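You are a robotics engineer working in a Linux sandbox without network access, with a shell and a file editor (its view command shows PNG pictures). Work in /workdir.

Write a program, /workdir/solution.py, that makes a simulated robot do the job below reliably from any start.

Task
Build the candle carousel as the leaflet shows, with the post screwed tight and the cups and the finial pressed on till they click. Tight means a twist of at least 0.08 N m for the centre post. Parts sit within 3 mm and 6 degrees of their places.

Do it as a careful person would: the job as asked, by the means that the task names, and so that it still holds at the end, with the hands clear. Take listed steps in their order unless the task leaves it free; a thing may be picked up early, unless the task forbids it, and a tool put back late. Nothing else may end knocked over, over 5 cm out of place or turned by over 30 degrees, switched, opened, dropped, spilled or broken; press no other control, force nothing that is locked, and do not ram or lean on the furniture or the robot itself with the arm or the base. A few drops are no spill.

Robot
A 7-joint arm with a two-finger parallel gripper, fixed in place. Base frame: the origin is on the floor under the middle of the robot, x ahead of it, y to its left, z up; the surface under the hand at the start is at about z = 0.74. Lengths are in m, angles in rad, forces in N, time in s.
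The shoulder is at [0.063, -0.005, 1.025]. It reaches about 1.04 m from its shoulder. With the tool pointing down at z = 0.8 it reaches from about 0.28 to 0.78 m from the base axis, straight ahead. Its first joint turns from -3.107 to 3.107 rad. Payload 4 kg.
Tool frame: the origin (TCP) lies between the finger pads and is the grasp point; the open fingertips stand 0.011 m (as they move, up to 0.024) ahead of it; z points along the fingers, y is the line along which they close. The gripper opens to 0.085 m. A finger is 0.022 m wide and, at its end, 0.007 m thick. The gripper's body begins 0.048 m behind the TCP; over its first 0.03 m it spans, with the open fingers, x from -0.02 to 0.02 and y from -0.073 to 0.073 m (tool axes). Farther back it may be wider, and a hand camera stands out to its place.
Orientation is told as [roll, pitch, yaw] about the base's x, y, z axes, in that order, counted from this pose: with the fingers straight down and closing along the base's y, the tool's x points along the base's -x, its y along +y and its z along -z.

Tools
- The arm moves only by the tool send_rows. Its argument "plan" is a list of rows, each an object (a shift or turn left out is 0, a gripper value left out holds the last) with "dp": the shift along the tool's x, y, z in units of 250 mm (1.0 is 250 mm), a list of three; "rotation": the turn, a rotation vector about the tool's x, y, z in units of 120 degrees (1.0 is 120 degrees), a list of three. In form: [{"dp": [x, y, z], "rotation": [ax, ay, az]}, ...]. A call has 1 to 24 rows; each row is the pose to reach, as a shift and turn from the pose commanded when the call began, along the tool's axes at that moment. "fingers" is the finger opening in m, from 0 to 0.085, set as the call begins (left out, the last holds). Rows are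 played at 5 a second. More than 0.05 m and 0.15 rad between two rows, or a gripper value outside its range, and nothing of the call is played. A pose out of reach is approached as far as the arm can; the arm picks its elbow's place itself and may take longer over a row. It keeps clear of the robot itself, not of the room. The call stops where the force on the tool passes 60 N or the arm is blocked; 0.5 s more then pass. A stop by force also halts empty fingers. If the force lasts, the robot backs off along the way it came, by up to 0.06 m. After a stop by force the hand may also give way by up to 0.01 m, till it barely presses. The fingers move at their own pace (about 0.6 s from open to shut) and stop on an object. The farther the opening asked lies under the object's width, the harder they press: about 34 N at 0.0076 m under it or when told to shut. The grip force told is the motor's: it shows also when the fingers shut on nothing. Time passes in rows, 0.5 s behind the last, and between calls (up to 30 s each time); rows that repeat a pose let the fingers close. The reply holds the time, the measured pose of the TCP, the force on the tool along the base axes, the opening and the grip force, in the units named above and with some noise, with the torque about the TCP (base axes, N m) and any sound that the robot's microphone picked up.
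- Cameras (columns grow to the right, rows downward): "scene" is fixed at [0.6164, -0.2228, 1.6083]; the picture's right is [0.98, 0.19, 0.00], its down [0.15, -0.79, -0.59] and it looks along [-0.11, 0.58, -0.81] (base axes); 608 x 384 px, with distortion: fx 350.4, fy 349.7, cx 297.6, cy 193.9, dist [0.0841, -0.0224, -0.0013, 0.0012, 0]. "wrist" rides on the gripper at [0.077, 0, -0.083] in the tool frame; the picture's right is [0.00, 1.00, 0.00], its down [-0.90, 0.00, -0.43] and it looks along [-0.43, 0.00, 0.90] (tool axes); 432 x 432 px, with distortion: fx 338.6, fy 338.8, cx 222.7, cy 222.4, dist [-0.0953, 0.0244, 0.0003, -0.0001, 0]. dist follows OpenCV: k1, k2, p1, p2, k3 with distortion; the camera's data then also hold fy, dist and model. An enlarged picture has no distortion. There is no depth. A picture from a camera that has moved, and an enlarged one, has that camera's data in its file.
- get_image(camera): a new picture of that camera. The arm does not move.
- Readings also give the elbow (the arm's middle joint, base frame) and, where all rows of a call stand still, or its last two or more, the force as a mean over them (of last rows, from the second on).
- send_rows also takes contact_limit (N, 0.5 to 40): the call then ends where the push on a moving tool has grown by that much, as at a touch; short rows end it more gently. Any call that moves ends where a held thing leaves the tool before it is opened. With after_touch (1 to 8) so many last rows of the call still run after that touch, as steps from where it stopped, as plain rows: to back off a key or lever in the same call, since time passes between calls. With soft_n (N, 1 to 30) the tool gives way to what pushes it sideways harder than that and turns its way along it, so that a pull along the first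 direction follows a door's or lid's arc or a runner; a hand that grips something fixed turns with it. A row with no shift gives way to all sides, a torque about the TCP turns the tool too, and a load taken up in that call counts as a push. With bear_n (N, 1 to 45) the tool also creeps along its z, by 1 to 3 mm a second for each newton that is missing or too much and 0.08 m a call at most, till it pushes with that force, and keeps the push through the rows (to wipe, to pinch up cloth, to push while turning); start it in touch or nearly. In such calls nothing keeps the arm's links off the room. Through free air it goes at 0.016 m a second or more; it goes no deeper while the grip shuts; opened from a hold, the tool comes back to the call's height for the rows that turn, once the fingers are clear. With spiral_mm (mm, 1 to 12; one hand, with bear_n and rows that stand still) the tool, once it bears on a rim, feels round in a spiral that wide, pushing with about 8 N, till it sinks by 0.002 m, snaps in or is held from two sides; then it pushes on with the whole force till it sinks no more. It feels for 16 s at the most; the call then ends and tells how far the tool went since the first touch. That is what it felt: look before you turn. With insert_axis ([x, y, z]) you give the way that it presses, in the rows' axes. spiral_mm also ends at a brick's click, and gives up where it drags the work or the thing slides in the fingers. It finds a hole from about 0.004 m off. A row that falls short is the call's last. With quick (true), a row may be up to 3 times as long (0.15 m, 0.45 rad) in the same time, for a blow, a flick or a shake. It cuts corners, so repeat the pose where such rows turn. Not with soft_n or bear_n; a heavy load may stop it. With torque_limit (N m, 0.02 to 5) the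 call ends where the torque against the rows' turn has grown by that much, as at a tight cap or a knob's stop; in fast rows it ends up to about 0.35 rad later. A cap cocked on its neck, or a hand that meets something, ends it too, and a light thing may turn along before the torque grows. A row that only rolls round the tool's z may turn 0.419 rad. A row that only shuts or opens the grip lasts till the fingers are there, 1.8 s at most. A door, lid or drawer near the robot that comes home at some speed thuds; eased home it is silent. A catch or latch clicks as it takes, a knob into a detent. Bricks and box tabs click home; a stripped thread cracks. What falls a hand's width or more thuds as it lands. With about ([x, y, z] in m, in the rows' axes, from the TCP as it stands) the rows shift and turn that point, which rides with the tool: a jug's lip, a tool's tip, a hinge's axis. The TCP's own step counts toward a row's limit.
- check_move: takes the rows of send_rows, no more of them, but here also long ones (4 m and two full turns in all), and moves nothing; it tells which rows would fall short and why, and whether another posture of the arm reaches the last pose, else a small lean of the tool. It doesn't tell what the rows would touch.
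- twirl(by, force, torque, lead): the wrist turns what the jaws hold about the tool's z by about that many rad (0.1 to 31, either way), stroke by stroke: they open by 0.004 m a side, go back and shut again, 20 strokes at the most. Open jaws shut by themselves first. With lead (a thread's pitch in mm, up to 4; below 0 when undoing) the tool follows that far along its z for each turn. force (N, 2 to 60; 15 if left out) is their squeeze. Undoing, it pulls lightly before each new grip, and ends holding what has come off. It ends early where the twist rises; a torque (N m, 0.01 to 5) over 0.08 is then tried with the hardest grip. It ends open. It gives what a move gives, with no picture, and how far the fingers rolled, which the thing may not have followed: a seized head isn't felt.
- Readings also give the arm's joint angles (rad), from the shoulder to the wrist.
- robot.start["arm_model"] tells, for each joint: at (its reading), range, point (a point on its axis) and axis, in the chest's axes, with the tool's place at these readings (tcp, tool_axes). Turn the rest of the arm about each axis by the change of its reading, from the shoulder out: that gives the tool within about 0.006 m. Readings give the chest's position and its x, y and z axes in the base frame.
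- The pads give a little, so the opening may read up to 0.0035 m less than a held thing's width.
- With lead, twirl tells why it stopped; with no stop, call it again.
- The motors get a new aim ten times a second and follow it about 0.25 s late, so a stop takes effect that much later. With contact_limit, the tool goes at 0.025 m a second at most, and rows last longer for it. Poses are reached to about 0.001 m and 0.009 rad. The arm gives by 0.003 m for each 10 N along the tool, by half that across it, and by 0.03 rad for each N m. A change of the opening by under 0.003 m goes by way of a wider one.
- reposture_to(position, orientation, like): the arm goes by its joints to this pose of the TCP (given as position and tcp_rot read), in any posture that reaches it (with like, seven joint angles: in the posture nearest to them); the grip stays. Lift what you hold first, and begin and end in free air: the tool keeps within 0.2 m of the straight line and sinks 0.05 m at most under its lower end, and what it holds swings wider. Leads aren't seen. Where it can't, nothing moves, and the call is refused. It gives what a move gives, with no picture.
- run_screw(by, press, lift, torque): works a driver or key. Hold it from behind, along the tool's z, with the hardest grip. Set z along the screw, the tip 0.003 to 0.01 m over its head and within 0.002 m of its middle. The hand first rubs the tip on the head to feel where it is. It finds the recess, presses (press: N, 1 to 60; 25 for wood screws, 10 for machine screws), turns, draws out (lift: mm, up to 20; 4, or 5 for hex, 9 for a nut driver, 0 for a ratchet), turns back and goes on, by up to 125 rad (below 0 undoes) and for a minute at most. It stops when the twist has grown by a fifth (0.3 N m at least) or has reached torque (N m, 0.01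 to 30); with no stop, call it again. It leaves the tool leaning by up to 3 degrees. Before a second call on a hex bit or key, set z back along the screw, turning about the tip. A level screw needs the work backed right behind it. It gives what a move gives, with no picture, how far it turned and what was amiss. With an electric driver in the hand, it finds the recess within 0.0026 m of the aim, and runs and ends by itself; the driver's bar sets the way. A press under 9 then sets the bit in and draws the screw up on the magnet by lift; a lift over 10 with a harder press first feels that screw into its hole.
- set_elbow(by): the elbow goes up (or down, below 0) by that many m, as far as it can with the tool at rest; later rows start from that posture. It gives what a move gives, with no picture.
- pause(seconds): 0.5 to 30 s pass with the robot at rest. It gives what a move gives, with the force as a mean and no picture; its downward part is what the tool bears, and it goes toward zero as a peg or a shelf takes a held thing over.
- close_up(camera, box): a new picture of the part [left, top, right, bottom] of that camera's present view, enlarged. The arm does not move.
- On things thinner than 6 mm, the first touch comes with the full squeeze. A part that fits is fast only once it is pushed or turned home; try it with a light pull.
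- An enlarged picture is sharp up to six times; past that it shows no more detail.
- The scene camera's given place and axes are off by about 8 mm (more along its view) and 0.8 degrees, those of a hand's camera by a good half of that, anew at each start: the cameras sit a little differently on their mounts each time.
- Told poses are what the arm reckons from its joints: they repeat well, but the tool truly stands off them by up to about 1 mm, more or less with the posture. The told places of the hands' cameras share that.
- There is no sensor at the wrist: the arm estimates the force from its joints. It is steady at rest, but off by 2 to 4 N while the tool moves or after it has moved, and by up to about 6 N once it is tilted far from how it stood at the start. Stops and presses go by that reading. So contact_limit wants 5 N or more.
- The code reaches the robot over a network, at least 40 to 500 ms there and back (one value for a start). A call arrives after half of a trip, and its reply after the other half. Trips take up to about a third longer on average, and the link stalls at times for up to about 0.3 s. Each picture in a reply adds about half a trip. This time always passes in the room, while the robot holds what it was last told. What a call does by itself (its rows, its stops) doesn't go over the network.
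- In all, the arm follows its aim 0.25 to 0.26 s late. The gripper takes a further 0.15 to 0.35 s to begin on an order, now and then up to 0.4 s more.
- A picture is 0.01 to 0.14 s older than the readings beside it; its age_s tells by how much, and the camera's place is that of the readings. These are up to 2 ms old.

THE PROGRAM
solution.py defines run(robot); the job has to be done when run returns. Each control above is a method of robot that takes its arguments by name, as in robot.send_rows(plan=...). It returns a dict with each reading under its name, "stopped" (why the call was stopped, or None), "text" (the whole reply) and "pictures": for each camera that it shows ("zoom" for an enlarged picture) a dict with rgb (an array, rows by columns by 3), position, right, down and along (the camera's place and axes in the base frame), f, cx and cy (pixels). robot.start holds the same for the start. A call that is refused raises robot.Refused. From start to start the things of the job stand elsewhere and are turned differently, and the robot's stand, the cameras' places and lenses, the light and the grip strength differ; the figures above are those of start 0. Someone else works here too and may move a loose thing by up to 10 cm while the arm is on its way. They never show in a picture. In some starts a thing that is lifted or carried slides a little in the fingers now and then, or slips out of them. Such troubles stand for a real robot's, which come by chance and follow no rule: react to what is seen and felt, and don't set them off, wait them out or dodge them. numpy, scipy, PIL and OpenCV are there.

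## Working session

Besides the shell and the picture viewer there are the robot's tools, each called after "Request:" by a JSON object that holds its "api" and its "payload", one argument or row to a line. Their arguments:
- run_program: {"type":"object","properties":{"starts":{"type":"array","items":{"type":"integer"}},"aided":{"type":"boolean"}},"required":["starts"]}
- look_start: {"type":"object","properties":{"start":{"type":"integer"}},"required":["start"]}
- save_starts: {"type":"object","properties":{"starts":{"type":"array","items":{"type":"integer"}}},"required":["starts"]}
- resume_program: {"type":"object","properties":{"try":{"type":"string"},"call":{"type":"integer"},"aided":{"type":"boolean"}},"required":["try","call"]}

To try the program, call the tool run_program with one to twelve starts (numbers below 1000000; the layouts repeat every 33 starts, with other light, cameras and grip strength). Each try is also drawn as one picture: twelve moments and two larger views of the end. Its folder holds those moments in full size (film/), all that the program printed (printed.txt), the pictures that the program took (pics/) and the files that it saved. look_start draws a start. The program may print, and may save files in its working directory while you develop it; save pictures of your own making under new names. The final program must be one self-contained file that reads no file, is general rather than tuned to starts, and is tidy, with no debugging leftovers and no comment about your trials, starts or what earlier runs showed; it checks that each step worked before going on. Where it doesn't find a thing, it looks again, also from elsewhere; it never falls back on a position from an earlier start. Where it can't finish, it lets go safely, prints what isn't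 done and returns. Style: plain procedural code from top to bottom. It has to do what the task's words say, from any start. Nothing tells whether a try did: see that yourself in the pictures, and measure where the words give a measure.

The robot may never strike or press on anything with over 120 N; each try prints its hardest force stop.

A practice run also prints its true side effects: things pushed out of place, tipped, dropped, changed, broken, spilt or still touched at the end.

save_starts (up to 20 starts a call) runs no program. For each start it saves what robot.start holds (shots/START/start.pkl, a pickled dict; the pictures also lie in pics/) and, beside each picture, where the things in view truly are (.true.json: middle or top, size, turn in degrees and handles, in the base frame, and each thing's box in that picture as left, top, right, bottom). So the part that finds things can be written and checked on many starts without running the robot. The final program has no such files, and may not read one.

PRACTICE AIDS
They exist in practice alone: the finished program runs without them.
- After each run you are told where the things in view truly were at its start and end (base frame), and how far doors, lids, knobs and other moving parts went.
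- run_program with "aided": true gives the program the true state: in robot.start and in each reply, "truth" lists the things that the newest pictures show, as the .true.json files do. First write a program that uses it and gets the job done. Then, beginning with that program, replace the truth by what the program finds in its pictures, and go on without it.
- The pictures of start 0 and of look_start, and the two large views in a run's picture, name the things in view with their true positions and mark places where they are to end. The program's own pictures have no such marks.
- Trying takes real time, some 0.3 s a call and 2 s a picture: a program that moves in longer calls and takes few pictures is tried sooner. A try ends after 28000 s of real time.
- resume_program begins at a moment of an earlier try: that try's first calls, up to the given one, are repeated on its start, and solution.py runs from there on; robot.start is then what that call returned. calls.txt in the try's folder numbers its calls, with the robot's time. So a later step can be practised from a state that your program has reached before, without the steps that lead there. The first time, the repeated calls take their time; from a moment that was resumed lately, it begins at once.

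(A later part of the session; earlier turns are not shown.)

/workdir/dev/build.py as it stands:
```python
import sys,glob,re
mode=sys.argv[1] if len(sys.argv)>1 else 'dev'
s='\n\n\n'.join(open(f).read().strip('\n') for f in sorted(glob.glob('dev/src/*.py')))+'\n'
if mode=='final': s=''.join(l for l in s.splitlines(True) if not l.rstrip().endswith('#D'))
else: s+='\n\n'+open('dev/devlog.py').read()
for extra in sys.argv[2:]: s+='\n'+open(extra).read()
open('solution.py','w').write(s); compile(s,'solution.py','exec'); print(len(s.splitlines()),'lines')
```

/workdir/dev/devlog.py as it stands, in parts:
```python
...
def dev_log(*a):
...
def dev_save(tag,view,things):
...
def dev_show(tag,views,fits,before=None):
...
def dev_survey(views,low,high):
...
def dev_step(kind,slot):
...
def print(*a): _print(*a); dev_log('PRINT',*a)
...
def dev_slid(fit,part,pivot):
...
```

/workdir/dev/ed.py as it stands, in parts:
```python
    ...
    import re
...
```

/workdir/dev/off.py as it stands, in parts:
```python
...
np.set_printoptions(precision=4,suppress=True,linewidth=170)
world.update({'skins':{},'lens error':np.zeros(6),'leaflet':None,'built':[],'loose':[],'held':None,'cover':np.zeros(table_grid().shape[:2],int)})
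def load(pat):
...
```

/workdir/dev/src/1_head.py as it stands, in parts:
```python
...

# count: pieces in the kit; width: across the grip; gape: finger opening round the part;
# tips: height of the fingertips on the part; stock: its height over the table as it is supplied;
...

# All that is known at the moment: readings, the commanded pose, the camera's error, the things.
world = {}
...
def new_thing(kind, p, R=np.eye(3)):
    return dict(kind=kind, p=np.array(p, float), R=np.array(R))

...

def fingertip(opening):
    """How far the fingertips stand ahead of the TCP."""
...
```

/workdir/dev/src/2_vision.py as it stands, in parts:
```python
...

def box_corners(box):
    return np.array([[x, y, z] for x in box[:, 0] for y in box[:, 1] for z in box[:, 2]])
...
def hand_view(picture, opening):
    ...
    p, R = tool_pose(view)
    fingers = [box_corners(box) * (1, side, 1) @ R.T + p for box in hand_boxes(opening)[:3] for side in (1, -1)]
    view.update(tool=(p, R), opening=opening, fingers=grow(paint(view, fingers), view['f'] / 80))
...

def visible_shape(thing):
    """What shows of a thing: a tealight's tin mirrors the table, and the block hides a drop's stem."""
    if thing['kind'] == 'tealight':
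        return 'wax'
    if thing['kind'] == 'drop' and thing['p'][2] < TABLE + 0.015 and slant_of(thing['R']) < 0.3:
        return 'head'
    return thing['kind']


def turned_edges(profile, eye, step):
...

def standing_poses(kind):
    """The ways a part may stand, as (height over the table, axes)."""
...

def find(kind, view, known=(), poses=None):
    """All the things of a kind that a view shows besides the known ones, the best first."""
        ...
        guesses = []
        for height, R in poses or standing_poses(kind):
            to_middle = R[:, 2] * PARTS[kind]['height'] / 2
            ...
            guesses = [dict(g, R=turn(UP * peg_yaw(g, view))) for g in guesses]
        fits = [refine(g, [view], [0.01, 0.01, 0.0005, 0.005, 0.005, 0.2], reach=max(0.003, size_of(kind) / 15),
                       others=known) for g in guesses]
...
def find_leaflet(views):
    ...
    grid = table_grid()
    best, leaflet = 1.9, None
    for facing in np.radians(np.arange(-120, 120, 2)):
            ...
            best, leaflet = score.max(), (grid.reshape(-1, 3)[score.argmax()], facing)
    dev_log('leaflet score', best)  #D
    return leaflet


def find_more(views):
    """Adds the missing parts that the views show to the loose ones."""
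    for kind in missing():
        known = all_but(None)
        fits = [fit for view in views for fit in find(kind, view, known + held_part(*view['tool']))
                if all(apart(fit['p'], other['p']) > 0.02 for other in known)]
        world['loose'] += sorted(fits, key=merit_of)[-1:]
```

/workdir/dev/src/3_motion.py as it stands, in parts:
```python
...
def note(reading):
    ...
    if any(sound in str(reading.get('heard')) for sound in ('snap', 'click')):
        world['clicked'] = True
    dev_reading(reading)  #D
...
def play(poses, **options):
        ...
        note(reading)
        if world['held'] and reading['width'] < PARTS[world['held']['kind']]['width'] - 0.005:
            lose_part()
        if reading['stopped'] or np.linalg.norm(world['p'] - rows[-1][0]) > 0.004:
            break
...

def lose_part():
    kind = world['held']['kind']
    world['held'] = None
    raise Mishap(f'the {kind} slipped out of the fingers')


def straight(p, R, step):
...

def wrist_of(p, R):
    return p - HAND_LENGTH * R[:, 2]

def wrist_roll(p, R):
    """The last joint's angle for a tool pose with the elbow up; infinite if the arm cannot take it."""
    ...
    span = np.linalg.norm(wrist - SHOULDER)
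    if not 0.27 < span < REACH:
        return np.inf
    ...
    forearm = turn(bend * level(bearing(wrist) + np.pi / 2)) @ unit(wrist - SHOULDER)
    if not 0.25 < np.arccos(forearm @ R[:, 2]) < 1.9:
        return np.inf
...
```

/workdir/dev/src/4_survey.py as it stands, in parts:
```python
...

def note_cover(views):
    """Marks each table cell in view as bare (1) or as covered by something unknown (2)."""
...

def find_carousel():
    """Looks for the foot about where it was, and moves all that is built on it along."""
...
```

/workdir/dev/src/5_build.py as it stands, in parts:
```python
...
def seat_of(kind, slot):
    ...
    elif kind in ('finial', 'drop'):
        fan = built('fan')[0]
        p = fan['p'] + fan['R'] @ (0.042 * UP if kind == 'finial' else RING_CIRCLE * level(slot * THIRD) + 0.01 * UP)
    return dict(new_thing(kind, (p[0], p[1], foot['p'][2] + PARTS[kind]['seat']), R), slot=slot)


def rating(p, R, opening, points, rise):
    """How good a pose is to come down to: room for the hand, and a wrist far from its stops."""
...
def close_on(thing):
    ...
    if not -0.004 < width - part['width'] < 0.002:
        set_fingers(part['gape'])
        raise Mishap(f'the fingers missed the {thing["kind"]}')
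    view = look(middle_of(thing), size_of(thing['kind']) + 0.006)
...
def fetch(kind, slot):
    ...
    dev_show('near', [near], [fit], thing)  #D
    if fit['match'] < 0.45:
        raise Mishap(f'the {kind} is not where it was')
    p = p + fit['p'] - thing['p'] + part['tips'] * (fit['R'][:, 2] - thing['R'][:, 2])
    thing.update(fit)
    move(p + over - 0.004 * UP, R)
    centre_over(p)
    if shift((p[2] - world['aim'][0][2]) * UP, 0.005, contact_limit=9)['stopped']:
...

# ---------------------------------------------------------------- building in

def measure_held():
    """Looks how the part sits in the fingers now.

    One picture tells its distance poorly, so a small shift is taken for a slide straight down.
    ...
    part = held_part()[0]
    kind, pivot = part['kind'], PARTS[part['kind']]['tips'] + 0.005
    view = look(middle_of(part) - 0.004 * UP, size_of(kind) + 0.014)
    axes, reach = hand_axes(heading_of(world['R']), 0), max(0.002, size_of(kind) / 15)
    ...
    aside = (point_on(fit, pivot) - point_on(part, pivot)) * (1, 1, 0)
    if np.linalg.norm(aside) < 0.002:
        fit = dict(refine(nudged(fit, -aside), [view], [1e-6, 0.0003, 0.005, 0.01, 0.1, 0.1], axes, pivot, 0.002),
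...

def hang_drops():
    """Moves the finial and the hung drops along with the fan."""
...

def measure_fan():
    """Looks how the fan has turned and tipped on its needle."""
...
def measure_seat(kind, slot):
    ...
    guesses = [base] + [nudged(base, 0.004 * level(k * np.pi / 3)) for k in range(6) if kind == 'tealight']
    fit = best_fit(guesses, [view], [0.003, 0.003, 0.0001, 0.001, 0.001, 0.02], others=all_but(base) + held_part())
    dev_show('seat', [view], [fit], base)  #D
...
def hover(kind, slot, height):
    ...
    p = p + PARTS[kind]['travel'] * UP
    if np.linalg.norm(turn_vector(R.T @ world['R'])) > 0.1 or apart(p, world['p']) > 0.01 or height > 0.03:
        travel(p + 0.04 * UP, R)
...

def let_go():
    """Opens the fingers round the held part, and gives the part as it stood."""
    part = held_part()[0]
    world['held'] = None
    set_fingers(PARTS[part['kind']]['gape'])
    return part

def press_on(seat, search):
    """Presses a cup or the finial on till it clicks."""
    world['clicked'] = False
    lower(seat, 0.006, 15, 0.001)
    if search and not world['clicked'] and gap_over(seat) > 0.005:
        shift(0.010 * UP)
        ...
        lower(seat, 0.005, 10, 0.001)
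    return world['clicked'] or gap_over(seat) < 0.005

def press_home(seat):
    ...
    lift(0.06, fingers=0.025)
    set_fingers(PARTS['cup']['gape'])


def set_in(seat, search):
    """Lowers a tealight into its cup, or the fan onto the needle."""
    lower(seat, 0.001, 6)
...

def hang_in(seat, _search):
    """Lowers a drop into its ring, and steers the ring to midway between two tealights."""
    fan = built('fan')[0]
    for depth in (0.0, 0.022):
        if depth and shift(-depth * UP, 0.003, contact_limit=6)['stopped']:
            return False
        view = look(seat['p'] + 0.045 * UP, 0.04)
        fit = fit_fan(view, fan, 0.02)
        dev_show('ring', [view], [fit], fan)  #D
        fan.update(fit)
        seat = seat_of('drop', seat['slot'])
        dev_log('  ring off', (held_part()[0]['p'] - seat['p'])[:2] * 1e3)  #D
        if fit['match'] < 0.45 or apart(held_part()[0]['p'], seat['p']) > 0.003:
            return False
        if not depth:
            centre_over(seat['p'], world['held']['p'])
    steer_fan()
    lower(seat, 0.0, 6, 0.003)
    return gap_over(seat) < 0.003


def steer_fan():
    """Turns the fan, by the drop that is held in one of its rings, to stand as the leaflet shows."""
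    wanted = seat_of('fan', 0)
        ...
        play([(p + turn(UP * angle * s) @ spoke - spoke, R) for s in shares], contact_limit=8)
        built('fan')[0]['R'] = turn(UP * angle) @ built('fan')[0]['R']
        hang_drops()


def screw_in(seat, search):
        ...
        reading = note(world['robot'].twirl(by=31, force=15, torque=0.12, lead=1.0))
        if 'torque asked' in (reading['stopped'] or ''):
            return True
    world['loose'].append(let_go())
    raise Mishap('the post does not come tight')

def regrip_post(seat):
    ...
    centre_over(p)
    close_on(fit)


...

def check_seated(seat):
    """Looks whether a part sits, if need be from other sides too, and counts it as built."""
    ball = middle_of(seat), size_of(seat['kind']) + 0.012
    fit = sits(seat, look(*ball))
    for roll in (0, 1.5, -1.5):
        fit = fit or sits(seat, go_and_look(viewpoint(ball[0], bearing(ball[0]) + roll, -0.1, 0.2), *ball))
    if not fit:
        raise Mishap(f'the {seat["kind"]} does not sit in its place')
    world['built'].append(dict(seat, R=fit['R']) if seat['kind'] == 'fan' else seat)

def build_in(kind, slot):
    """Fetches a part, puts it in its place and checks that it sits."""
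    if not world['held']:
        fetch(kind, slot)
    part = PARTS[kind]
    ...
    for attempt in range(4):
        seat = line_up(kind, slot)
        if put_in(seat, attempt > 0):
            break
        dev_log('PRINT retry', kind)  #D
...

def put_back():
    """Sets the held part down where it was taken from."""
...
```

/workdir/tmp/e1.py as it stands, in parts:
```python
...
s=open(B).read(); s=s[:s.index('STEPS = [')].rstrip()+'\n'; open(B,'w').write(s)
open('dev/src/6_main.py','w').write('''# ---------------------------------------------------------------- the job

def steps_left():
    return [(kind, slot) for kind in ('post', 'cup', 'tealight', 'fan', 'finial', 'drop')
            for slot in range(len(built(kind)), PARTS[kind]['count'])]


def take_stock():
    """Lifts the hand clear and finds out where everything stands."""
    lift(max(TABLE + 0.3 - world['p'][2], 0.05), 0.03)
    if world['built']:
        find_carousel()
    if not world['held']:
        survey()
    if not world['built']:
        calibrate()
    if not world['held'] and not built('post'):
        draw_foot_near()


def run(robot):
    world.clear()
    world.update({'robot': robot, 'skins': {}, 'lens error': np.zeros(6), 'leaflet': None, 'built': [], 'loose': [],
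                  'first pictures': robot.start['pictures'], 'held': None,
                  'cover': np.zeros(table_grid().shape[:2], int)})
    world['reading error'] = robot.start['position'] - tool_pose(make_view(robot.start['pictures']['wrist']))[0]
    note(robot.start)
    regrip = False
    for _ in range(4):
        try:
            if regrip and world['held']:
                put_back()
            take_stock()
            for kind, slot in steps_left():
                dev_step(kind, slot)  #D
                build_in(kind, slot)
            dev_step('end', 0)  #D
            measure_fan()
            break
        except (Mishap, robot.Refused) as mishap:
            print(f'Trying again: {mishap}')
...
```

View /workdir/tmp/a.png

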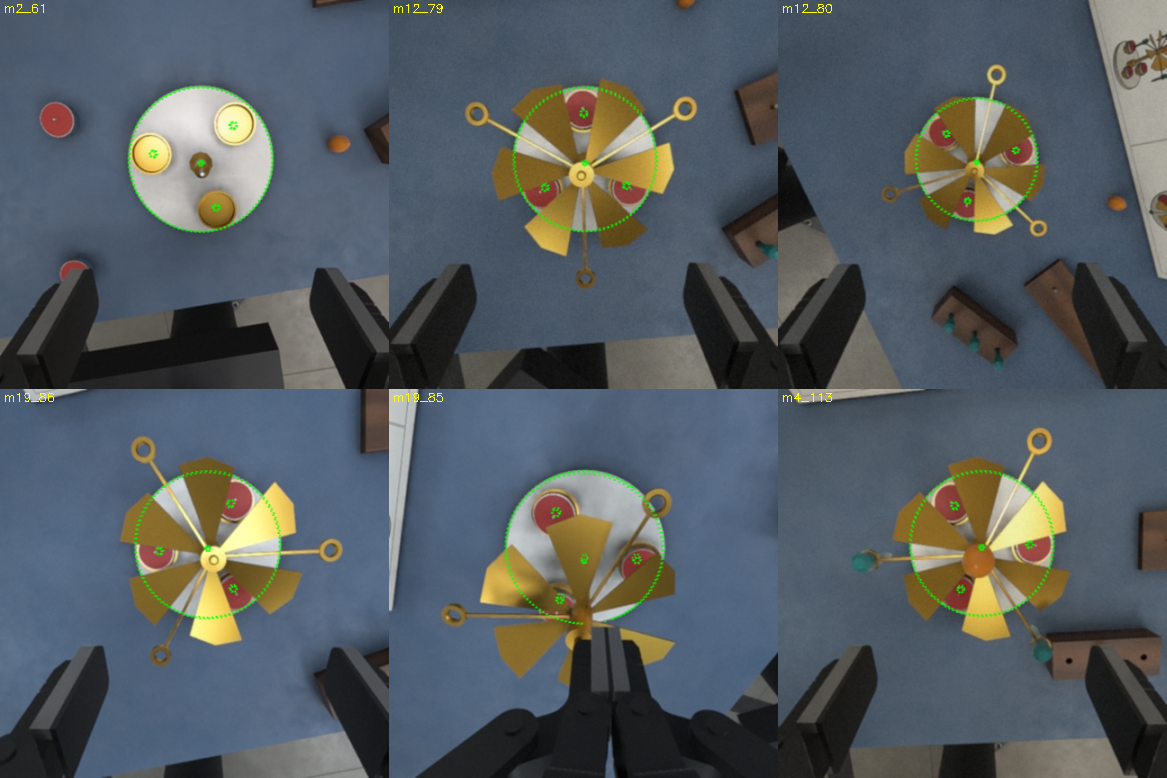

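```bash
cd /workdir; cp -r dev/src dev/src_v16; cat > tmp/e2.py <<'E'
import sys,re; sys.path.insert(0,'dev')
from ed import *
s=open(H).read(); a=s.index('# count: pieces'); b=s.index('# All that is known')
open(H,'w').write(s[:a]+'''# count: pieces in the kit; stock: a part's height over the table as it is supplied;
# width: across the grip; gape: finger opening round it; tips: height of the fingertips on it;
# seat: its height when built in; travel: its way from first touch down to the seat;
# lying: its slant when it has fallen over; holds: where it may be taken then, as (height, width).
PARTS = {
    'foot': dict(count=1, colour='white', radius=0.086, height=0.028, stock=0.0),
    'fan': dict(count=1, colour='brass', radius=0.094, height=0.044, stock=0.0205, width=0.016, gape=0.034,
                tips=0.016, seat=0.1355, travel=0.0205, lying=0.3, holds=[(0.028, 0.016)]),
    'post': dict(count=1, colour='brass', radius=0.013, height=0.140, stock=0.012, width=0.012, gape=0.034,
                 tips=0.081, seat=0.016, travel=0.012, lying=1.64, holds=[(0.055, 0.012), (0.09, 0.012)]),
    'cup': dict(count=3, colour='brass', radius=0.0225, height=0.024, stock=0.0, width=0.045, gape=0.060,
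                tips=0.009, seat=0.016, travel=0.008, lying=1.4, holds=[(0.018, 0.045)]),
    'tealight': dict(count=3, colour='red', radius=0.019, height=0.018, stock=0.0, width=0.038, gape=0.053,
                     tips=0.009, seat=0.032, travel=0.008, lying=1.57, holds=[(0.012, 0.038)]),
    'drop': dict(count=3, colour='teal', radius=0.007, height=0.063, stock=0.006, width=0.0144, gape=0.030,
                 tips=0.0505, seat=0.098, travel=0.0475, lying=1.465, holds=[(0.054, 0.0144), (0.028, 0.007)]),
    'finial': dict(count=1, colour='orange', radius=0.010, height=0.036, stock=0.0, width=0.0196, gape=0.036,
                   tips=0.004, seat=0.1715, travel=0.008, lying=1.63, holds=[(0.0125, 0.0196)]),
}
ORDER = ('post', 'cup', 'tealight', 'fan', 'finial', 'drop')
MOST_MISHAPS = 14

'''+s[b:])
sub(H,"    return dict(kind=kind, p=np.array(p, float), R=np.array(R))","""    \"\"\"A thing is 'sure' as long as there is no doubt about what it stands on and which way up.\"\"\"
    return dict(kind=kind, p=np.array(p, float), R=np.array(R), sure=True)""")
sub(H,'''def fingertip(opening):''','''def floor_of(thing):
    return surface(thing)[:, 2].min()


def fallen(thing):
    return slant_of(thing['R']) > 0.6


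def fingertip(opening):''')
fn(V,'box_corners','')
open(H,'a').write('''

def hand_corners(R, opening):
    """The corners of the hand's boxes about the TCP, indexed by box, side and corner."""
    return np.array([[[(x, side * y, z) for x in box[:, 0] for y in box[:, 1] for z in box[:, 2]]
                      for side in (1, -1)] for box in hand_boxes(opening)]) @ R.T
''')
sub(V,"    fingers = [box_corners(box) * (1, side, 1) @ R.T + p for box in hand_boxes(opening)[:3] for side in (1, -1)]","    fingers = p + hand_corners(R, opening)[:3].reshape(-1, 8, 3)")
fn(V,'visible_shape','''
def visible_shape(thing):
    """What shows of a thing: a tealight's tin mirrors the table, and the block hides a drop's stem."""
    if thing['kind'] == 'tealight':
        return 'wax'
    if thing['kind'] == 'drop' and thing['p'][2] < TABLE + 0.015 and slant_of(thing['R']) < 0.3:
        return 'head'
    return thing['kind']
''')
fn(V,'standing_poses','''
def attitudes(kind, slants):
    """Axes of a part at the given slants, turned every way that makes a difference."""
    spins = np.arange(12) * THIRD / 12 if kind == 'fan' else [0]
    return [turn(slant * level(way)) @ turn(UP * spin) for slant in slants for spin in spins
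            for way in np.linspace(0, 2 * np.pi, 1 + int((30 - len(spins)) * np.sin(slant)), endpoint=False)]


def standing_poses(kind):
    """The ways a part stands as it is supplied, as (height over the table, axes)."""
    return [(PARTS[kind]['stock'], R) for R in attitudes(kind, [0])]


def fallen_poses(kind):
    slants = {'fan': [0, 0.3], 'cup': [0.96, np.pi]}.get(kind, [PARTS[kind]['lying']])
    return [(-floor_of(new_thing(kind, np.zeros(3), R)), R) for R in attitudes(kind, slants)]
''')
sub(V,"def find(kind, view, known=(), poses=None):","def find(kind, view, known, poses, sway=0.005):")
sub(V,"poses or standing_poses(kind)","poses")
sub(V,"[0.01, 0.01, 0.0005, 0.005, 0.005, 0.2]","[0.01, 0.01, sway / 10, sway, sway, 0.2]")
fn(V,'find_more','''
def find_more(views):
    """Adds the missing parts that the views show to the loose ones: as supplied, or else fallen."""
    for kind in missing():
        known = all_but(None)
        taken = [other['p'] for other in known if other['kind'] == kind] + world['empty spots']
        fits = []
        for sure in (True, False) if world['built'] else (True,):
            poses, sway = (standing_poses(kind), 0.005) if sure else (fallen_poses(kind), 0.05)
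            fits += [dict(fit, sure=sure) for view in views for fit in find(kind, view, known, poses, sway)
                     if all(apart(fit['p'], spot) > 0.02 for spot in taken)]
            if fits and max(map(merit_of, fits)) > 1.4:
                break
        world['loose'] += sorted(fits, key=merit_of)[-1:]


def crossing(views, pixels, near):
    """Where the lines of sight through one pixel of each view meet."""
    rays = [unit(back_project(view, pixel, TABLE) - view['p']) for view, pixel in zip(views, pixels)]
    across = [np.eye(3) - np.outer(ray, ray) for ray in rays] + [0.002 * np.eye(3)]
    return np.linalg.solve(sum(across), sum(a @ p for a, p in zip(across, [view['p'] for view in views] + [near])))


def patch_near(evidence, pixel, span):
    """The middle of the colour patch that is both large and near a pixel; None if there is none."""
    count, _, stats, centres = cv2.connectedComponentsWithStats(grow(evidence > 0.5, 3).astype(np.uint8))
    weights = stats[1:, 4] / span ** 2 * np.exp(-(np.linalg.norm(centres[1:] - pixel, axis=1) / (2 * span)) ** 2)
    return centres[1 + weights.argmax()] if count > 1 and weights.max() > 0.04 else None


def locate(thing, views):
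    """A part's whole pose, whichever way it lies, from several views of the place where it is thought to be."""
    kind, known, middle = thing['kind'], all_but(thing), middle_of(thing)
    sights = []
    for view in views:
        evidence = colour_evidence(kind, view, known)
        pixel = patch_near(evidence, project(view, middle), size_of(kind) / pixel_size(view, middle))
        sights += [] if pixel is None else [(view, evidence, pixel)]
    if not sights:
        return dict(thing, match=0.0, score=0.0)
    views, evidences, pixels = zip(*sights)
    middle = crossing(views, pixels, middle)

    def overlaid(guess, reach):
        scores, shifts = zip(*(best_overlap(guess, view, evidence, reach / pixel_size(view, middle))
                               for view, evidence in zip(views, evidences)))
        at = middle_of(guess)
        moved = crossing(views, [project(view, at) + by for view, by in zip(views, shifts)], at) - at
        return dict(nudged(guess, moved * (reach > 0)), score=np.mean(scores))

    slants = np.arange(0, 0.8, 0.25) if kind == 'fan' else np.linspace(0, np.pi, 13)
    guesses = [overlaid(new_thing(kind, middle - R[:, 2] * PARTS[kind]['height'] / 2, R), size_of(kind) / 2)
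               for R in attitudes(kind, slants)]
    guesses = sorted(guesses, key=lambda guess: -guess['score'])[:24 if kind == 'cup' else 8]
    fits = [refine(guess, views, [0.01, 0.01, 0.01, 0.2, 0.2, 0.2], reach=max(0.003, size_of(kind) / 10), others=known)
            for guess in guesses]
    return max((overlaid(fit, 0) for fit in fits), key=merit_of)
''')
sub(V,"    best, leaflet = 1.9, None","    best, leaflet = 2.3, None")
sub(V,"    dev_log('leaflet score', best)  #D\n","")

sub(M,"reading['width'] < PARTS[world['held']['kind']]['width'] - 0.005:","(reading['width'] < world['held']['width'] - 0.005 or 'left the tool' in reading['text']):")
sub(M,"        if reading['stopped'] or np.linalg.norm(world['p'] - rows[-1][0]) > 0.004:","        if reading['stopped'] or np.linalg.norm(world['p'] - rows[-1][0]) > 0.004:")
fn(M,'lose_part','''
def lose_part():
    kind = world['held']['kind']
    world.update(held=None, astray=True)
    raise Mishap(f'the {kind} slipped out of the fingers')
''')
sub(M,"def wrist_roll(p, R):","def wrist_roll(p, R, spare=0.0):")
sub(M,"    if not 0.27 < span < REACH:","    if not 0.27 + spare < span < REACH - spare:")
sub(M,"    if not 0.25 < np.arccos(forearm @ R[:, 2]) < 1.9:","    if not 0.25 + 3 * spare < np.arccos(forearm @ R[:, 2]) < 1.9 - 3 * spare:")

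fn(S,'note_cover','''
def cover_of(grid, views):
    """For each table point: 0 if it is hidden, 1 if it is bare, 2 if something unknown covers it."""
    seen, bare = False, False
    for view in views:
        blocked = view['fingers'].copy()
        for thing in all_but(None):
            margin = (0.002 if fallen(thing) else 0.006) / pixel_size(view, thing['p'])
            blocked |= grow(silhouette(thing, view, thing['kind']), min(margin, 30) + 1)
        if world['leaflet']:
            blocked |= paint(view, [leaflet_face(2, 2)]) > 0
        seen |= lookup(~blocked, project(view, grid))
        bare |= lookup(view['colours']['table'] & ~blocked, project(view, grid))
    return seen * np.where(bare, 1, 2)


def note_cover(views):
    cover = cover_of(table_grid(), views)
    world['cover'][cover > 0] = cover[cover > 0]
''')
fn(S,'survey','''
def views_round(point, radius, distance):
    """Pictures of a place from three sides, each taken only when it is asked for."""
    side = np.sign(world['reading']['joint angles'][6] + 1e-6)
    for roll in (1.9, 0, -1.9):
        yield go_and_look(viewpoint(point, bearing(point) + side * roll, -0.1, distance), point, radius)


def survey():
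    """Looks over the table for the loose parts, from more places as long as one is missing."""
    low, high = table_bearings()
    views = []
    for radius, height, tilt, wider, count in ((0.5, 0.41, 0.55, 0, 3), (0.4, 0.36, 0.3, 0.3, 4),
                                               (0.58, 0.36, 0.65, 0.15, 5)):
        fresh = [view for foot in built('foot') if wider for view in views_round(foot['p'], 0.2, height)]
        angles = np.linspace(low - wider, high + wider, count)
        for angle in angles[::1 if bearing(world['p']) < angles.mean() else -1]:
            p = SHOULDER * (1, 1, 0) + radius * level(angle) + (TABLE + height) * UP
            fresh.append(go_and_look((p, hand_axes(angle, tilt))))
        views += fresh
        world['leaflet'] = find_leaflet(views) or world['leaflet']
        find_more(fresh)
        note_cover(views)
        dev_survey(fresh, low, high)  #D
        if not missing():
            break


def examine(thing):
    """Measures from three sides how a part lies, and what stands close round it."""
    size = size_of(thing['kind'])
    views = list(views_round(middle_of(thing), size + 0.04, 0.18 + size))
    fit = locate(thing, views)
    dev_show('examined', views, [fit] * 3, thing)  #D
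    if fit['match'] < 0.45 or fit['score'] < 0.4:
        world['empty spots'] = [thing['p']]
        raise Mishap(f'the {thing["kind"]} is not where it was')
    thing.update(fit)
    x, y = np.mgrid[-0.08:0.08:0.003, -0.08:0.08:0.003] + middle_of(thing)[:2, None, None]
    grid = np.dstack([x, y, np.full_like(x, TABLE)])
    covered = cv2.morphologyEx((cover_of(grid, views) == 2).astype(np.uint8), cv2.MORPH_OPEN, np.ones((3, 3)))
    thing['beside'] = grid[covered > 0]
    note_cover(views)
''')
fn(S,'find_carousel','''
def refit_level(guesses, view, others):
    """The best fit of a thing that can only have moved level."""
    return best_fit(guesses, [view], [0.003, 0.003, 0.0001, 0.001, 0.001, 0.02], others=others + held_part())


def find_carousel():
    """Looks whether the foot stands where it was; if not, finds it and moves what is built on it along."""
    foot = built('foot')[0]
    old, yaw = foot['p'], yaw_of(foot['R'])
    for view in views_round(old, 0.2, 0.36):
        fit = refit_level([foot], view, all_but(foot))
        dev_show('carousel', [view], [fit], foot)  #D
        if fit['match'] > 0.6 and apart(fit['p'], old) < 0.003 and built('cup'):
            return
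        for fit in find('foot', view, held_part(), standing_poses('foot')):
            new, spoke = np.r_[fit['p'][:2], old[2]], fit['R'][:, 0]
            if built('cup'):
                cups = [new_thing('cup', at) for at in new + circle(PEG_CIRCLE, PARTS['cup']['seat'], 72)]
                spoke = refit_level(cups, view, [])['p'] - new
            twist = turn(UP * wrap(np.arctan2(spoke[1], spoke[0]) - yaw, THIRD))
            for thing in world['built']:
                thing.update(p=new + twist @ (thing['p'] - old), R=twist @ thing['R'])
            dev_show('refound', [view], [foot])  #D
            return
    raise Mishap('the foot is not to be seen')
''')

s=open(B).read(); a=s.index('def rating('); b=s.index('# ---------------------------------------------------------------- building in')
open(B,'w').write(s[:a]+'''def rating(p, R, opening, points, rise, spare=0.0):
    """How good a pose is to come down to: room for the hand, and a wrist far from its stops."""
    roll = max(abs(wrist_roll(p + height * UP, R, spare)) for height in (0, rise))
    if roll > 2.55 or p[2] + hand_corners(R, opening)[2:, ..., 2].min() < TABLE + 0.012:
        return -1.0
    room = min(clearance(p + height * UP, R, opening, points) for height in (0, rise / 2, rise))
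    change = abs(wrap(heading_of(R) - heading_of(world['R'])))
    return min(room, 0.016) - 0.1 * (room < 0.0005) - 0.0005 * roll - 0.0007 * change


def best_placing(held, slot, spare=0.0):
    """The best tool pose that has a held part on its seat, as (rating, p, R)."""
    seat, part = seat_of(held['kind'], slot), PARTS[held['kind']]
    points = obstacles()
    distance = apart(points.T, seat['p'])
    points = points[(distance > part['width'] / 2 + 0.005) & (distance < 0.45)]
    count = 3 if held['kind'] == 'fan' else 24
    poses = [turn(UP * k * 2 * np.pi / count) @ seat['R'] @ held['R'].T for k in range(count)]
    poses = [(seat['p'] - R @ held['p'], R) for R in poses]
    return max(((rating(p, R, part['gape'], points, part['travel'] + 0.02, spare), p, R) for p, R in poses),
               key=lambda choice: choice[0])


def surroundings(thing):
    """Points on what the hand has to keep clear of at a loose part."""
    points = [obstacles(thing), world['bumps']]
    if floor_of(thing) < TABLE + 0.004:
        unknown = np.vstack([clutter(0), thing.get('beside', np.zeros((0, 3)))])
        points += [unknown + 0.012 * UP, unknown + 0.034 * UP]
    points = np.vstack(points)
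    distance = apart(points.T, thing['p'])
    own = 0 if fallen(thing) else PARTS[thing['kind']]['width'] / 2 + 0.006
    return points[(distance > own) & (distance < 0.4) & (points[:, 2] > floor_of(thing) + 0.003)]


def new_grip(p, R, width, gape, merit, direct=True):
    """A way to take a part; direct if the part can be built in from it."""
    return dict(p=p, R=R, width=width, gape=gape, merit=merit, direct=direct)


def way_up(thing):
    """The direction from which the hand comes onto a part."""
    return thing['R'][:, 2] if 0.1 < slant_of(thing['R']) and not fallen(thing) else UP


def grip_pose(thing, heading, tilt):
    """The tool pose that takes a standing part, its axis running across the pads from their low corner."""
    part, R = PARTS[thing['kind']], shortest_turn(UP, way_up(thing)) @ hand_axes(heading, tilt)
    aside = np.clip(-0.015 * tilt, -0.006, 0.006)
    height = part['tips'] + (0.011 - abs(aside)) * abs(np.sin(tilt))
    return point_on(thing, height) - R @ (aside, 0, fingertip(part['width'])), R


def standing_grips(thing, slot, points):
    """Grips on a standing part from which it can be built in; the hand is tilted only if it has to be."""
    part, best = PARTS[thing['kind']], -1.0
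    for tilt in (0, 0.15, 0.3, 0.45, 0.6, -0.2, 0.75):
        penalty = abs(tilt) * (0.04 if thing['kind'] == 'post' else 0.012)
        if best > 0.012 - penalty:
            continue
        poses = [grip_pose(thing, heading_of(world['R']) + k * np.pi / 12, tilt) for k in range(24)]
        choices = [(rating(p, R, part['gape'], points, 0.06), p, R) for p, R in poses]
        for merit, p, R in sorted(choices, key=lambda choice: -choice[0])[:8 if thing['kind'] == 'fan' else 1]:
            merit = min(merit, best_placing(in_hand(thing, p, R), slot, 0.013)[0]) - penalty
            best = max(best, merit)
            yield new_grip(p, R, part['width'], part['gape'], merit)


def low_place(thing, R, height, width):
    """The TCP that has a point of a lying part's axis best on the pads, and how firm that is.

    The fingertips keep off what the part lies on and, as far as they can, off its lower end.
    """
    aside, depth = np.mgrid[-0.007:0.0071:0.001, 0.002:0.012:0.0005].reshape(2, -1)
    places = point_on(thing, height) - np.c_[aside, 0 * aside, fingertip(width) - depth] @ R.T
    tips = places[:, None] + hand_corners(R, width)[0].reshape(-1, 3)
    over_floor = tips[..., 2].min(1) - max(floor_of(thing), TABLE) - 0.0012
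    over_end = ((tips - thing['p']) @ thing['R'][:, 2]).min(1) - (0.048 if thing['kind'] == 'drop' else 0.001)
    firmness = np.minimum(np.minimum(depth, 0.011 - np.abs(aside)), 0.006) + 10 * np.minimum(over_floor, 0)
    best = np.argmax(firmness + (0.2 if thing['kind'] == 'drop' else 1) * np.minimum(over_end, 0))
    return places[best], firmness[best]


def cant_of(held):
    """The hand's tilt at which a part in it stands upright."""
    return np.arctan2(held['R'][0, 2], -held['R'][2, 2])


def fallen_grips(thing, slot, points):
    """Grips on a part that has fallen over: best such as get it upright, else such as only move it."""
    kind, part, axis = thing['kind'], PARTS[thing['kind']], thing['R'][:, 2]
    holds = [(0, height, width) for height, width in part['holds']]
    if part['height'] < 0.07 and abs(axis[2]) < 0.2:
        holds.append((np.pi / 2, part['height'] / 2, part['height']))
    headings = np.arctan2(axis[1], axis[0]) + np.arange(0, 6.2, np.pi / 6 if axis[2] < -0.99 else np.pi)
    for number, (across, height, width) in enumerate(holds):
        for R in (hand_axes(heading + across, tilt) for heading in headings for tilt in np.linspace(-0.7, 1, 11)):
            p, firmness = low_place(thing, R, height, width)
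            merit = min(rating(p, R, width + 0.012, points, 0.06), 0.008) + 2 * firmness
            held = in_hand(thing, p, R)
            cant, useful = cant_of(held), number == 0 and merit > -0.5
            direct = useful and abs(cant) < (1.3 if kind == 'drop' else 0.3) and best_placing(held, slot, 0.013)[0] > 0
            if direct or useful and kind != 'drop' and -0.76 < cant < 1:
                merit -= 0.004 * abs(cant)
            else:
                merit -= 0.02 + 0.003 * number + 0.004 * (4 * abs(cant) if axis[2] < -0.5 else abs(R[2, 0]))
            yield new_grip(p, R, width, width + 0.012, merit, direct)


def best_grip(thing, slot):
    grips = (fallen_grips if fallen(thing) else standing_grips)(thing, slot, surroundings(thing))
    return max(grips, key=lambda grip: grip['merit'])


def come_over(thing, slot, height):
    """Brings the open hand to a height over a part, set for the best grip, and gives that grip."""
    grip, way = best_grip(thing, slot), way_up(thing)
    p, R = grip['p'], grip['R']
    dev_log('  grip', grip['merit'], 'roll', wrist_roll(p, R), 'tilt', np.arcsin(R[2, 0]), grip['width'], grip['direct'])  #D
    if grip['merit'] < -0.5:
        raise Mishap(f'the {thing["kind"]} is out of reach')
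    over = p + way * ((surface(thing) @ way).max() - ((p + hand_corners(R, grip['gape'])[0]) @ way).min())
    if height > 0.03 or not lined_up(over, R):
        travel(over + max(height, 0.04) * way, R, fingers=grip['gape'])
    if height < 0.04:
        move(*leaned(over + height * way, R, over + height * way))
    return grip


def remeasure(thing, view, slack, rise=0.00005):
    """A part's fit near where it was, at the same height unless it may rise."""
    sway = 0.02 if floor_of(thing) > TABLE + 0.004 or slant_of(thing['R']) > 0.02 else 0.002
    return refine(thing, [view], [slack, slack, rise, sway, sway, 0.05], pivot=PARTS[thing['kind']]['tips'],
                  reach=0.0015 + slack / 2, others=all_but(thing))


def reach_for(thing, slot):
    """Brings the fingers round a part, looking at it on the way; gives the grip, or None on a doubt."""
    kind = thing['kind']
    if way_up(thing) is UP and not fallen(thing):
        come_over(thing, slot, 0.063)
        view = look()
        poses = [(thing['p'][2] - TABLE, R) for R in attitudes(kind, [0])]
        found = [fit for fit in find(kind, view, all_but(thing), poses) if apart(fit['p'], thing['p']) < 0.02]
        if not found:
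            return None
        dev_show('wide', [view], found[:1], thing)  #D
        thing.update(found[0])
        note_cover([view])
    grip = come_over(thing, slot, 0.008)
    view = look(middle_of(thing), size_of(kind) + 0.008)
    fit = remeasure(thing, view, 0.003)
    free = remeasure(fit, view, 0.003, 0.01)
    dev_show('near', [view], [fit], thing)  #D
    dev_log('  free z', (free['p'][2] - fit['p'][2]) * 1e3, kind)  #D
    if fit['match'] < 0.55 or free['p'][2] - fit['p'][2] > 0.003 or free['match'] > fit['match'] + 0.25:
        return None
    station = (grip['p'] + grip['R'][:, 2] * 0.015 - thing['p']) @ thing['R'][:, 2]
    p, R, way = grip['p'] + point_on(fit, station) - point_on(thing, station), grip['R'], way_up(thing)
    thing.update(fit)
    over = way * ((world['p'] - p) @ way - 0.004)
    move(p + over, R)
    centre_over(p + over)
    shift(way * ((p - world['aim'][0]) @ way), 0.005, contact_limit=9)
    if (world['p'] - p) @ way > 0.0025:
        world['bumps'] = np.vstack([world['bumps'], world['p'] + hand_corners(R, grip['gape'])[0, :, 1::2].mean(1)])
        dev_log('PRINT bump', (world['p'] - p) @ way)  #D
        shift(over)
        return None
    return grip


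def close_on(thing, width, gape):
    """Shuts the fingers on a part that is between them, and measures how it sits in them."""
    if not -0.004 < set_fingers(width - 0.006 if thing['kind'] == 'tealight' else 0.0) - width < 0.002:
        set_fingers(gape)
        raise Mishap(f'the fingers missed the {thing["kind"]}')
    view = look(middle_of(thing), size_of(thing['kind']) + 0.006)
    fit = remeasure(thing, view, 0.001)
    dev_show('gripped', [view], [fit], thing)  #D
    world['loose'] = [other for other in world['loose'] if other is not thing]
    held = in_hand(fit if fit['match'] > 0.5 else thing, world['p'], world['R'])
    world['held'] = dict(new_thing(held['kind'], held['p'], held['R']), width=width, gape=gape, home=thing)
    dev_log('  held', world['held']['p'] * 1e3, world['held']['R'][:, 2])  #D


def free_spots():
    """The roomiest places on the table that are handy to reach."""
    bare = (world['cover'] == 1).astype(np.uint8)
    spots = table_grid()[::4, ::4].reshape(-1, 3)
    room = 0.01 * cv2.distanceTransform(bare, cv2.DIST_L2, 3)[::4, ::4].ravel()
    handy = np.abs(apart(spots.T, SHOULDER) - 0.5) < 0.14
    points = obstacles()
    merits = [min(free, apart(points.T, spot).min(), 0.11) - 0.04 * apart(spot, world['p'])
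              for spot, free in zip(spots[handy], room[handy])]
    return spots[handy][np.argsort(merits)[-8:]]


def resting_places(held):
    """Ways to set a held part down, as (rating, p, R): upright if it can be, else laid ready for a new grip."""
    kind, cant, home = held['kind'], cant_of(held), held['home']
    endwise = abs(held['R'][1, 2]) > 0.5
    lying = [0.0] if endwise else [wrap(cant - PARTS[kind]['lying']), wrap(cant + PARTS[kind]['lying'])]
    upright = [] if endwise or kind == 'drop' else [cant]
    places = [(spot, tilt) for spot in free_spots() for tilt in upright + lying if abs(tilt) < 1.1]
    if slant_of(home['R']) < 0.1:
        places.append((np.r_[home['p'][:2], floor_of(home)], cant))
    for spot, tilt in places:
        points = surroundings(new_thing(kind, spot))
        for R in (hand_axes(k * np.pi / 6, tilt) for k in range(12)):
            part = carried(held, np.zeros(3), R)
            p = spot - np.r_[middle_of(part)[:2], floor_of(part)]
            merit = rating(p, R, held['gape'], points, 0.06)
            if fallen(part):
                next_axes = hand_axes(np.arctan2(-part['R'][1, 2], -part['R'][0, 2]), 0.95)
                next_place = spot + 0.012 * UP - 0.018 * next_axes[:, 2]
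                merit += 0.03 * rating(next_place, next_axes, held['gape'], points, 0.06, 0.02) - 0.03
            yield merit, p, R


def set_down():
    """Sets the held part down gently, and gives it as a loose thing."""
    merit, p, R = max(resting_places(world['held']), key=lambda choice: choice[0], default=(-1, None, None))
    dev_log('PRINT set down', merit, p, R is not None and np.arcsin(R[2, 0]))  #D
    if merit < -0.5:
        R = world['held']['home']['R'] @ world['held']['R'].T
        p = world['held']['home']['p'] - R @ world['held']['p']
    travel(p + 0.04 * UP, R)
    before = floor_of(held_part()[0])
    measure_held()
    centre_over(p)
    shift((p[2] - world['aim'][0][2] + before - floor_of(held_part()[0])) * UP, 0.003, contact_limit=7)
    part = let_go()
    thing = dict(new_thing(part['kind'], part['p'], part['R']), sure=False)
    world['loose'].append(thing)
    lift(surface(thing)[:, 2].max() + 0.05 - world['p'][2])
    return thing


def fetch(kind, slot):
    """Takes and lifts a part of the kind; one that has fallen over is set down handily first, if need be."""
    things = [thing for thing in world['loose'] if thing['kind'] == kind]
    if not things:
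        raise Mishap(f'no {kind} is to be seen')
    thing = max(things, key=lambda thing: best_grip(thing, slot)['merit'] if thing['sure'] else 1)
    for _ in range(6):
        if not thing['sure']:
            examine(thing)
        grip = reach_for(thing, slot)
        if grip is None:
            thing['sure'] = False
            continue
        close_on(thing, grip['width'], grip['gape'])
        shift(0.04 * way_up(thing), 0.01 if floor_of(thing) > TABLE + 0.004 else 0.02)
        if grip['direct']:
            return
        measure_held()
        thing = set_down()
    raise Mishap(f'the {kind} cannot be taken')


'''+s[b:])
sub(M,'''def wrist_of(p, R):''','''def lined_up(p, R):
    """Whether a pose lies about straight over or under the tool, and is turned like it."""
    return apart(p, world['p']) < 0.02 and np.linalg.norm(turn_vector(R.T @ world['R'])) < 0.1


def wrist_of(p, R):''')
sub(B,"    if np.linalg.norm(turn_vector(R.T @ world['R'])) > 0.1 or apart(p, world['p']) > 0.01 or height > 0.03:","    if height > 0.03 or not lined_up(p, R):")
sub(B,'''    """Looks how the part sits in the fingers now.
''','''    """Looks how the part sits in the fingers now, and tells whether it could be made out.
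''')
sub(B,'''    if fit['match'] < 0.45:
        raise BadGrip(f'the {kind} has shifted too far in the fingers')
    if np.linalg.norm(fit['p'] - part['p']) > 0.001 or np.linalg.norm(turn_vector(part['R'].T @ fit['R'])) > 0.035:
        world['held'] = in_hand(fit, world['p'], world['R'])
        dev_slid(fit, part, pivot)  #D
''','''    twist = np.linalg.norm(turn_vector(part['R'].T @ fit['R'])) if kind == 'fan' else slant_of(part['R'].T @ fit['R'])
    if fit['match'] > 0.45 and (np.linalg.norm(fit['p'] - part['p']) > 0.001 or twist > 0.035):
        world['held'] = in_hand(fit, world['p'], world['R'])
        dev_slid(fit, part, pivot)  #D
    return fit['match'] > 0.45
''')
sub(B,"    kind, pivot = part['kind'], PARTS[part['kind']]['tips'] + 0.005\n","    kind, pivot = part['kind'], pinch_on(part, world['p'], world['R'])\n")
sub(B,"    if np.linalg.norm(aside) < 0.002:","    if np.linalg.norm(aside) < (0.003 if kind == 'post' else 0.002):")
sub(B,"    station = (grip['p'] + grip['R'][:, 2] * 0.015 - thing['p']) @ thing['R'][:, 2]\n","    pinch = pinch_on(thing, grip['p'], grip['R'])\n")
sub(B,"point_on(fit, station) - point_on(thing, station)","point_on(fit, pinch) - point_on(thing, pinch)")
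sub(B,'''def cant_of(held):''','''def pinch_on(thing, p, R):
    """The height on a part's axis at which a tool pose has the pads."""
    return (p + 0.016 * R[:, 2] - thing['p']) @ thing['R'][:, 2]


def cant_of(held):''')
sub(B,'''        measure_held()
        measure_seat(kind, slot)''','''        if not measure_held():
            raise BadGrip(f'the {kind} has shifted too far in the fingers')
        measure_seat(kind, slot)''')
sub(B,"    set_fingers(PARTS[part['kind']]['gape'])\n    return part","    set_fingers(part['gape'])\n    return part")
sub(B,"    close_on(fit)\n","    close_on(fit, post['width'], post['gape'])\n")
sub(B,"best_fit(guesses, [view], [0.003, 0.003, 0.0001, 0.001, 0.001, 0.02], others=all_but(base) + held_part())","refit_level(guesses, view, all_but(base))")
fn(B,'measure_fan','''
def find_fan():
    """Looks from above which way the fan stands on its needle, and in which rings the drops hang."""
    fan = built('fan')[0]
    for view in views_round(fan['p'], 0.12, 0.26):
        brass, teal = colour_evidence('fan', view, held_part()), colour_evidence('drop', view, held_part())
        guesses = [dict(fan, R=turn(UP * yaw)) for yaw in np.radians(np.arange(0, 120, 5))]
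        guesses = sorted(guesses, key=lambda guess: -best_overlap(guess, view, brass, 0)[0])[:4]
        fit = max((fit_fan(view, guess, 0.05) for guess in guesses), key=lambda fit: fit['match'])
        dev_show('find fan', [view], [fit], fan)  #D
        if fit['match'] > 0.6:
            scores = []
            for k in range(3):
                set_fan(fit['p'], fit['R'] @ turn(UP * k * THIRD))
                scores.append(sum(best_overlap(drop, view, teal, 8)[0] for drop in built('drop')))
            set_fan(fit['p'], fit['R'] @ turn(UP * np.argmax(scores) * THIRD))
            return
    raise Mishap('the fan is not to be seen on its needle')


def measure_fan():
    """Looks how the fan has turned and tipped on its needle."""
    fan = built('fan')[0]
    view = look(fan['p'], 0.11)
    guesses = [nudged(fan, twist=UP * yaw) for yaw in (0, -0.08, 0.08)]
    fit = max((fit_fan(view, guess, 0.05) for guess in guesses), key=lambda fit: fit['match'])
    dev_show('fan', [view], [fit], fan)  #D
    if fit['match'] > 0.6:
        set_fan(fit['p'], fit['R'])
    else:
        find_fan()
''')
fn(B,'hang_drops','''
def set_fan(p, R):
    """Notes the fan's pose, and moves the finial and the hung drops along."""
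    built('fan')[0].update(p=p, R=R)
    for thing in built('finial') + built('drop'):
        thing.update(seat_of(thing['kind'], thing['slot']))
''')
sub(B,'''        built('fan')[0]['R'] = turn(UP * angle) @ built('fan')[0]['R']
        hang_drops()
''','''        fan = built('fan')[0]
        set_fan(fan['p'], turn(UP * angle) @ fan['R'])
''')
fn(B,'hang_in','''
def hang_in(seat, _search):
    """Lowers a drop into its ring, and steers the ring to midway between two tealights."""
    for depth in (0.0, 0.022):
        if depth and shift(-depth * UP, 0.003, contact_limit=6)['stopped']:
            return False
        view = look(seat['p'] + 0.045 * UP, 0.04)
        fit = fit_fan(view, built('fan')[0], 0.02)
        dev_show('ring', [view], [fit], built('fan')[0])  #D
        if fit['match'] < 0.45:
            return False
        set_fan(fit['p'], fit['R'])
        seat = seat_of('drop', seat['slot'])
        dev_log('  ring off', (held_part()[0]['p'] - seat['p'])[:2] * 1e3)  #D
        if apart(held_part()[0]['p'], seat['p']) > 0.003:
            return False
        centre_over(seat['p'], world['held']['p'])
    steer_fan()
    tips = world['p'][2] + hand_corners(world['R'], PARTS['drop']['gape'])[0, ..., 2].min()
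    short = np.clip(PARTS['drop']['travel'] - (tips - held_part()[0]['p'][2]), 0, 0.008)
    lower(seat, -short, 6, 0.003)
    return gap_over(seat) < short + 0.003
''')
fn(B,'sits','''
def seen_on(seat, views, highest=0.003):
    """The part as the first of the views shows it on its seat, or None if none of them does."""
    kind = seat['kind']
    guesses = [nudged(seat, height * UP) for height in (0, -0.002, 0.002, -0.005, 0.005, 0.008)]
    others = [thing for thing in world['built'] if thing is not seat]
    sag = 0.007 if kind == 'drop' else 0.003
    for view in views:
        fit = best_fit(guesses, [view], [0.002, 0.002, 0.002, 0.03, 0.03, 0.1], reach=max(0.002, size_of(kind) / 15),
                       others=others)
        fit['score'] = best_overlap(fit, view, colour_evidence(kind, view, []), 0)[0]
        dev_show('seated', [view], [fit], seat)  #D
        if (fit['match'] > 0.6 and fit['score'] > 0.15 and apart(middle_of(fit), seat['p']) < 0.003
                and -sag < fit['p'][2] - seat['p'][2] < max(sag, highest)):
            return fit
    return None


def views_of(thing):
    """Pictures of a thing: from here, then from other sides, each taken only when it is asked for."""
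    size = size_of(thing['kind'])
    yield look(middle_of(thing), size + 0.012)
    yield from views_round(middle_of(thing), size + 0.012, 0.18 + size)
''')
fn(B,'check_seated','''
def check_seated(seat):
    """Looks whether a part sits, and then counts it as built."""
    fit = seen_on(seat, views_of(seat), 0.0015 if seat['kind'] in ('post', 'cup') else 0.0025)
    if not fit or slant_of(fit['R']) > 0.1:
        world['astray'] = True
        raise Mishap(f'the {seat["kind"]} does not sit in its place')
    world['built'].append(dict(seat, R=fit['R']) if seat['kind'] == 'fan' else seat)
''')
sub(B,"    world['loose'].append(let_go())\n    raise Mishap('the post does not come tight')","    let_go()\n    world['astray'] = True\n    raise Mishap('the post does not come tight')")
sub(B,"        if 'torque asked' in (reading['stopped'] or ''):\n            return True","        if 'torque asked' in (reading['stopped'] or ''):\n            world['clicked'] = True\n            return True")
sub(B,"    world['clicked'] = False\n    lower(seat, 0.006","    lower(seat, 0.006")
sub(B,"        seat = line_up(kind, slot)\n","        seat = line_up(kind, slot)\n        world['clicked'] = False\n")
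sub(B,"    if not world['held']:\n        fetch(kind, slot)","    world['clicked'] = False\n    if not world['held']:\n        fetch(kind, slot)")
sub(B,"    return world['clicked'] or gap_over(seat) < 0.005","    return world['clicked'] or seat['kind'] == 'cup' and gap_over(seat) < 0.005")
sub(B,"    set_fingers(PARTS['cup']['gape'])\n","    set_fingers(PARTS['cup']['gape'])\n    if not world['clicked']:\n        world['astray'] = True\n        raise Mishap('the cup does not click')\n")
fn(B,'put_back','')
for f in (M,B):
    s=open(f).read().replace("world['clicked']","world['fast']"); open(f,'w').write(s)
open(Z,'w').write('''# ---------------------------------------------------------------- the job

def steps_left():
    return [(kind, slot) for kind in ORDER for slot in range(PARTS[kind]['count'])
            if slot not in [thing['slot'] for thing in built(kind)]]


def search_seat():
    """Looks whether a part that went astray has come to rest on its own seat."""
    seat = seat_of(*steps_left()[0])
    fit = seen_on(seat, views_of(seat), 0.01)
    if fit and fit['p'][2] < seat['p'][2] + 0.0025 and (world['fast'] or seat['kind'] in ('tealight', 'fan', 'drop')):
        world['built'].append(seat)
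    elif fit:
        world['loose'].append(fit)


def take_stock():
    """Lifts the hand clear and finds out where everything stands."""
    if not world['held']:
        set_fingers(max(world['reading']['width'], 0.02))
    lift(max(TABLE + 0.3 - world['p'][2], 0.03), 0.03)
    if world['built']:
        find_carousel()
    if built('fan'):
        find_fan()
    if world['held']:
        return
    stale = len(world['loose'])
    if world['astray']:
        search_seat()
    world.update(loose=world['loose'][stale:], astray=False)
    survey()
    if not world['built']:
        calibrate()
    if not built('post'):
        draw_foot_near()


def inspect():
    """Looks the finished carousel over; a drop is hung anew if the fan stands askew."""
    for _ in range(3):
        find_fan()
        for thing in built('drop') + built('finial') + built('tealight'):
            if not seen_on(thing, views_of(thing)):
                world.update(built=[other for other in world['built'] if other is not thing], astray=True)
                raise Mishap(f'a {thing["kind"]} has left its place')
        fan = built('fan')[0]
        askew = abs(wrap(yaw_of(fan['R']) - yaw_of(seat_of('fan', 0)['R']), THIRD))
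        dev_log('FINAL', np.degrees(askew), np.degrees(slant_of(fan['R'])))  #D
        if askew < 0.03 and slant_of(fan['R']) < 0.022:
            return
        drop = min(built('drop'), key=lambda drop: drop['p'] @ fan['R'][:, 2])
        world['built'] = [other for other in world['built'] if other is not drop]
        world['loose'].append(dict(drop, sure=False))
        build_in('drop', drop['slot'])


def withdraw():
    """Leaves the hand empty and clear of everything."""
    try:
        if world['held']:
            set_down()
    except (Mishap, world['robot'].Refused) as mishap:
        print(f'While setting the part down: {mishap}')
    lift(max(TABLE + 0.33 - world['p'][2], 0.02), 0.03)


def run(robot):
    world.clear()
    world.update({'robot': robot, 'first pictures': robot.start['pictures'], 'skins': {}, 'lens error': np.zeros(6),
                  'leaflet': None, 'cover': np.zeros(table_grid().shape[:2], int), 'bumps': np.zeros((0, 3)),
                  'built': [], 'loose': [], 'empty spots': [], 'held': None, 'astray': False, 'fast': False})
    world['reading error'] = robot.start['position'] - tool_pose(make_view(robot.start['pictures']['wrist']))[0]
    note(robot.start)
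    work(robot)  #D
def work(robot):  #D
    problem = None
    for _ in range(MOST_MISHAPS):
        try:
            if isinstance(problem, BadGrip) and world['held']:
                set_down()
            take_stock()
            for kind, slot in steps_left():
                dev_step(kind, slot)  #D
                build_in(kind, slot)
            dev_step('end', 0)  #D
            inspect()
            problem = None
            break
        except (Mishap, robot.Refused) as mishap:
            print(f'Trying again: {mishap}')
            problem = mishap
            dev_save('mishap', look(), [])  #D
    withdraw()
    if problem:
        left = ', '.join(f'{kind} {slot + 1}' for kind, slot in steps_left()) or 'the last check'
        print(f'Not done: {left}; {problem}.')
    else:
        print('The carousel is built.')
''')
E
python3 tmp/e2.py && python3 dev/build.py dev; sed -i "s/'held':None,'cover'/'held':None,'empty spots':[],'bumps':np.zeros((0,3)),'cover'/" dev/off.py; grep -c -E "heard: snap" runs/016_start19/log.txt; grep -h "thumb" runs/016*/log.txt | awk '{print $NF}' | sort | uniq -c
```

```text
1843 lines
3
     36 True
```

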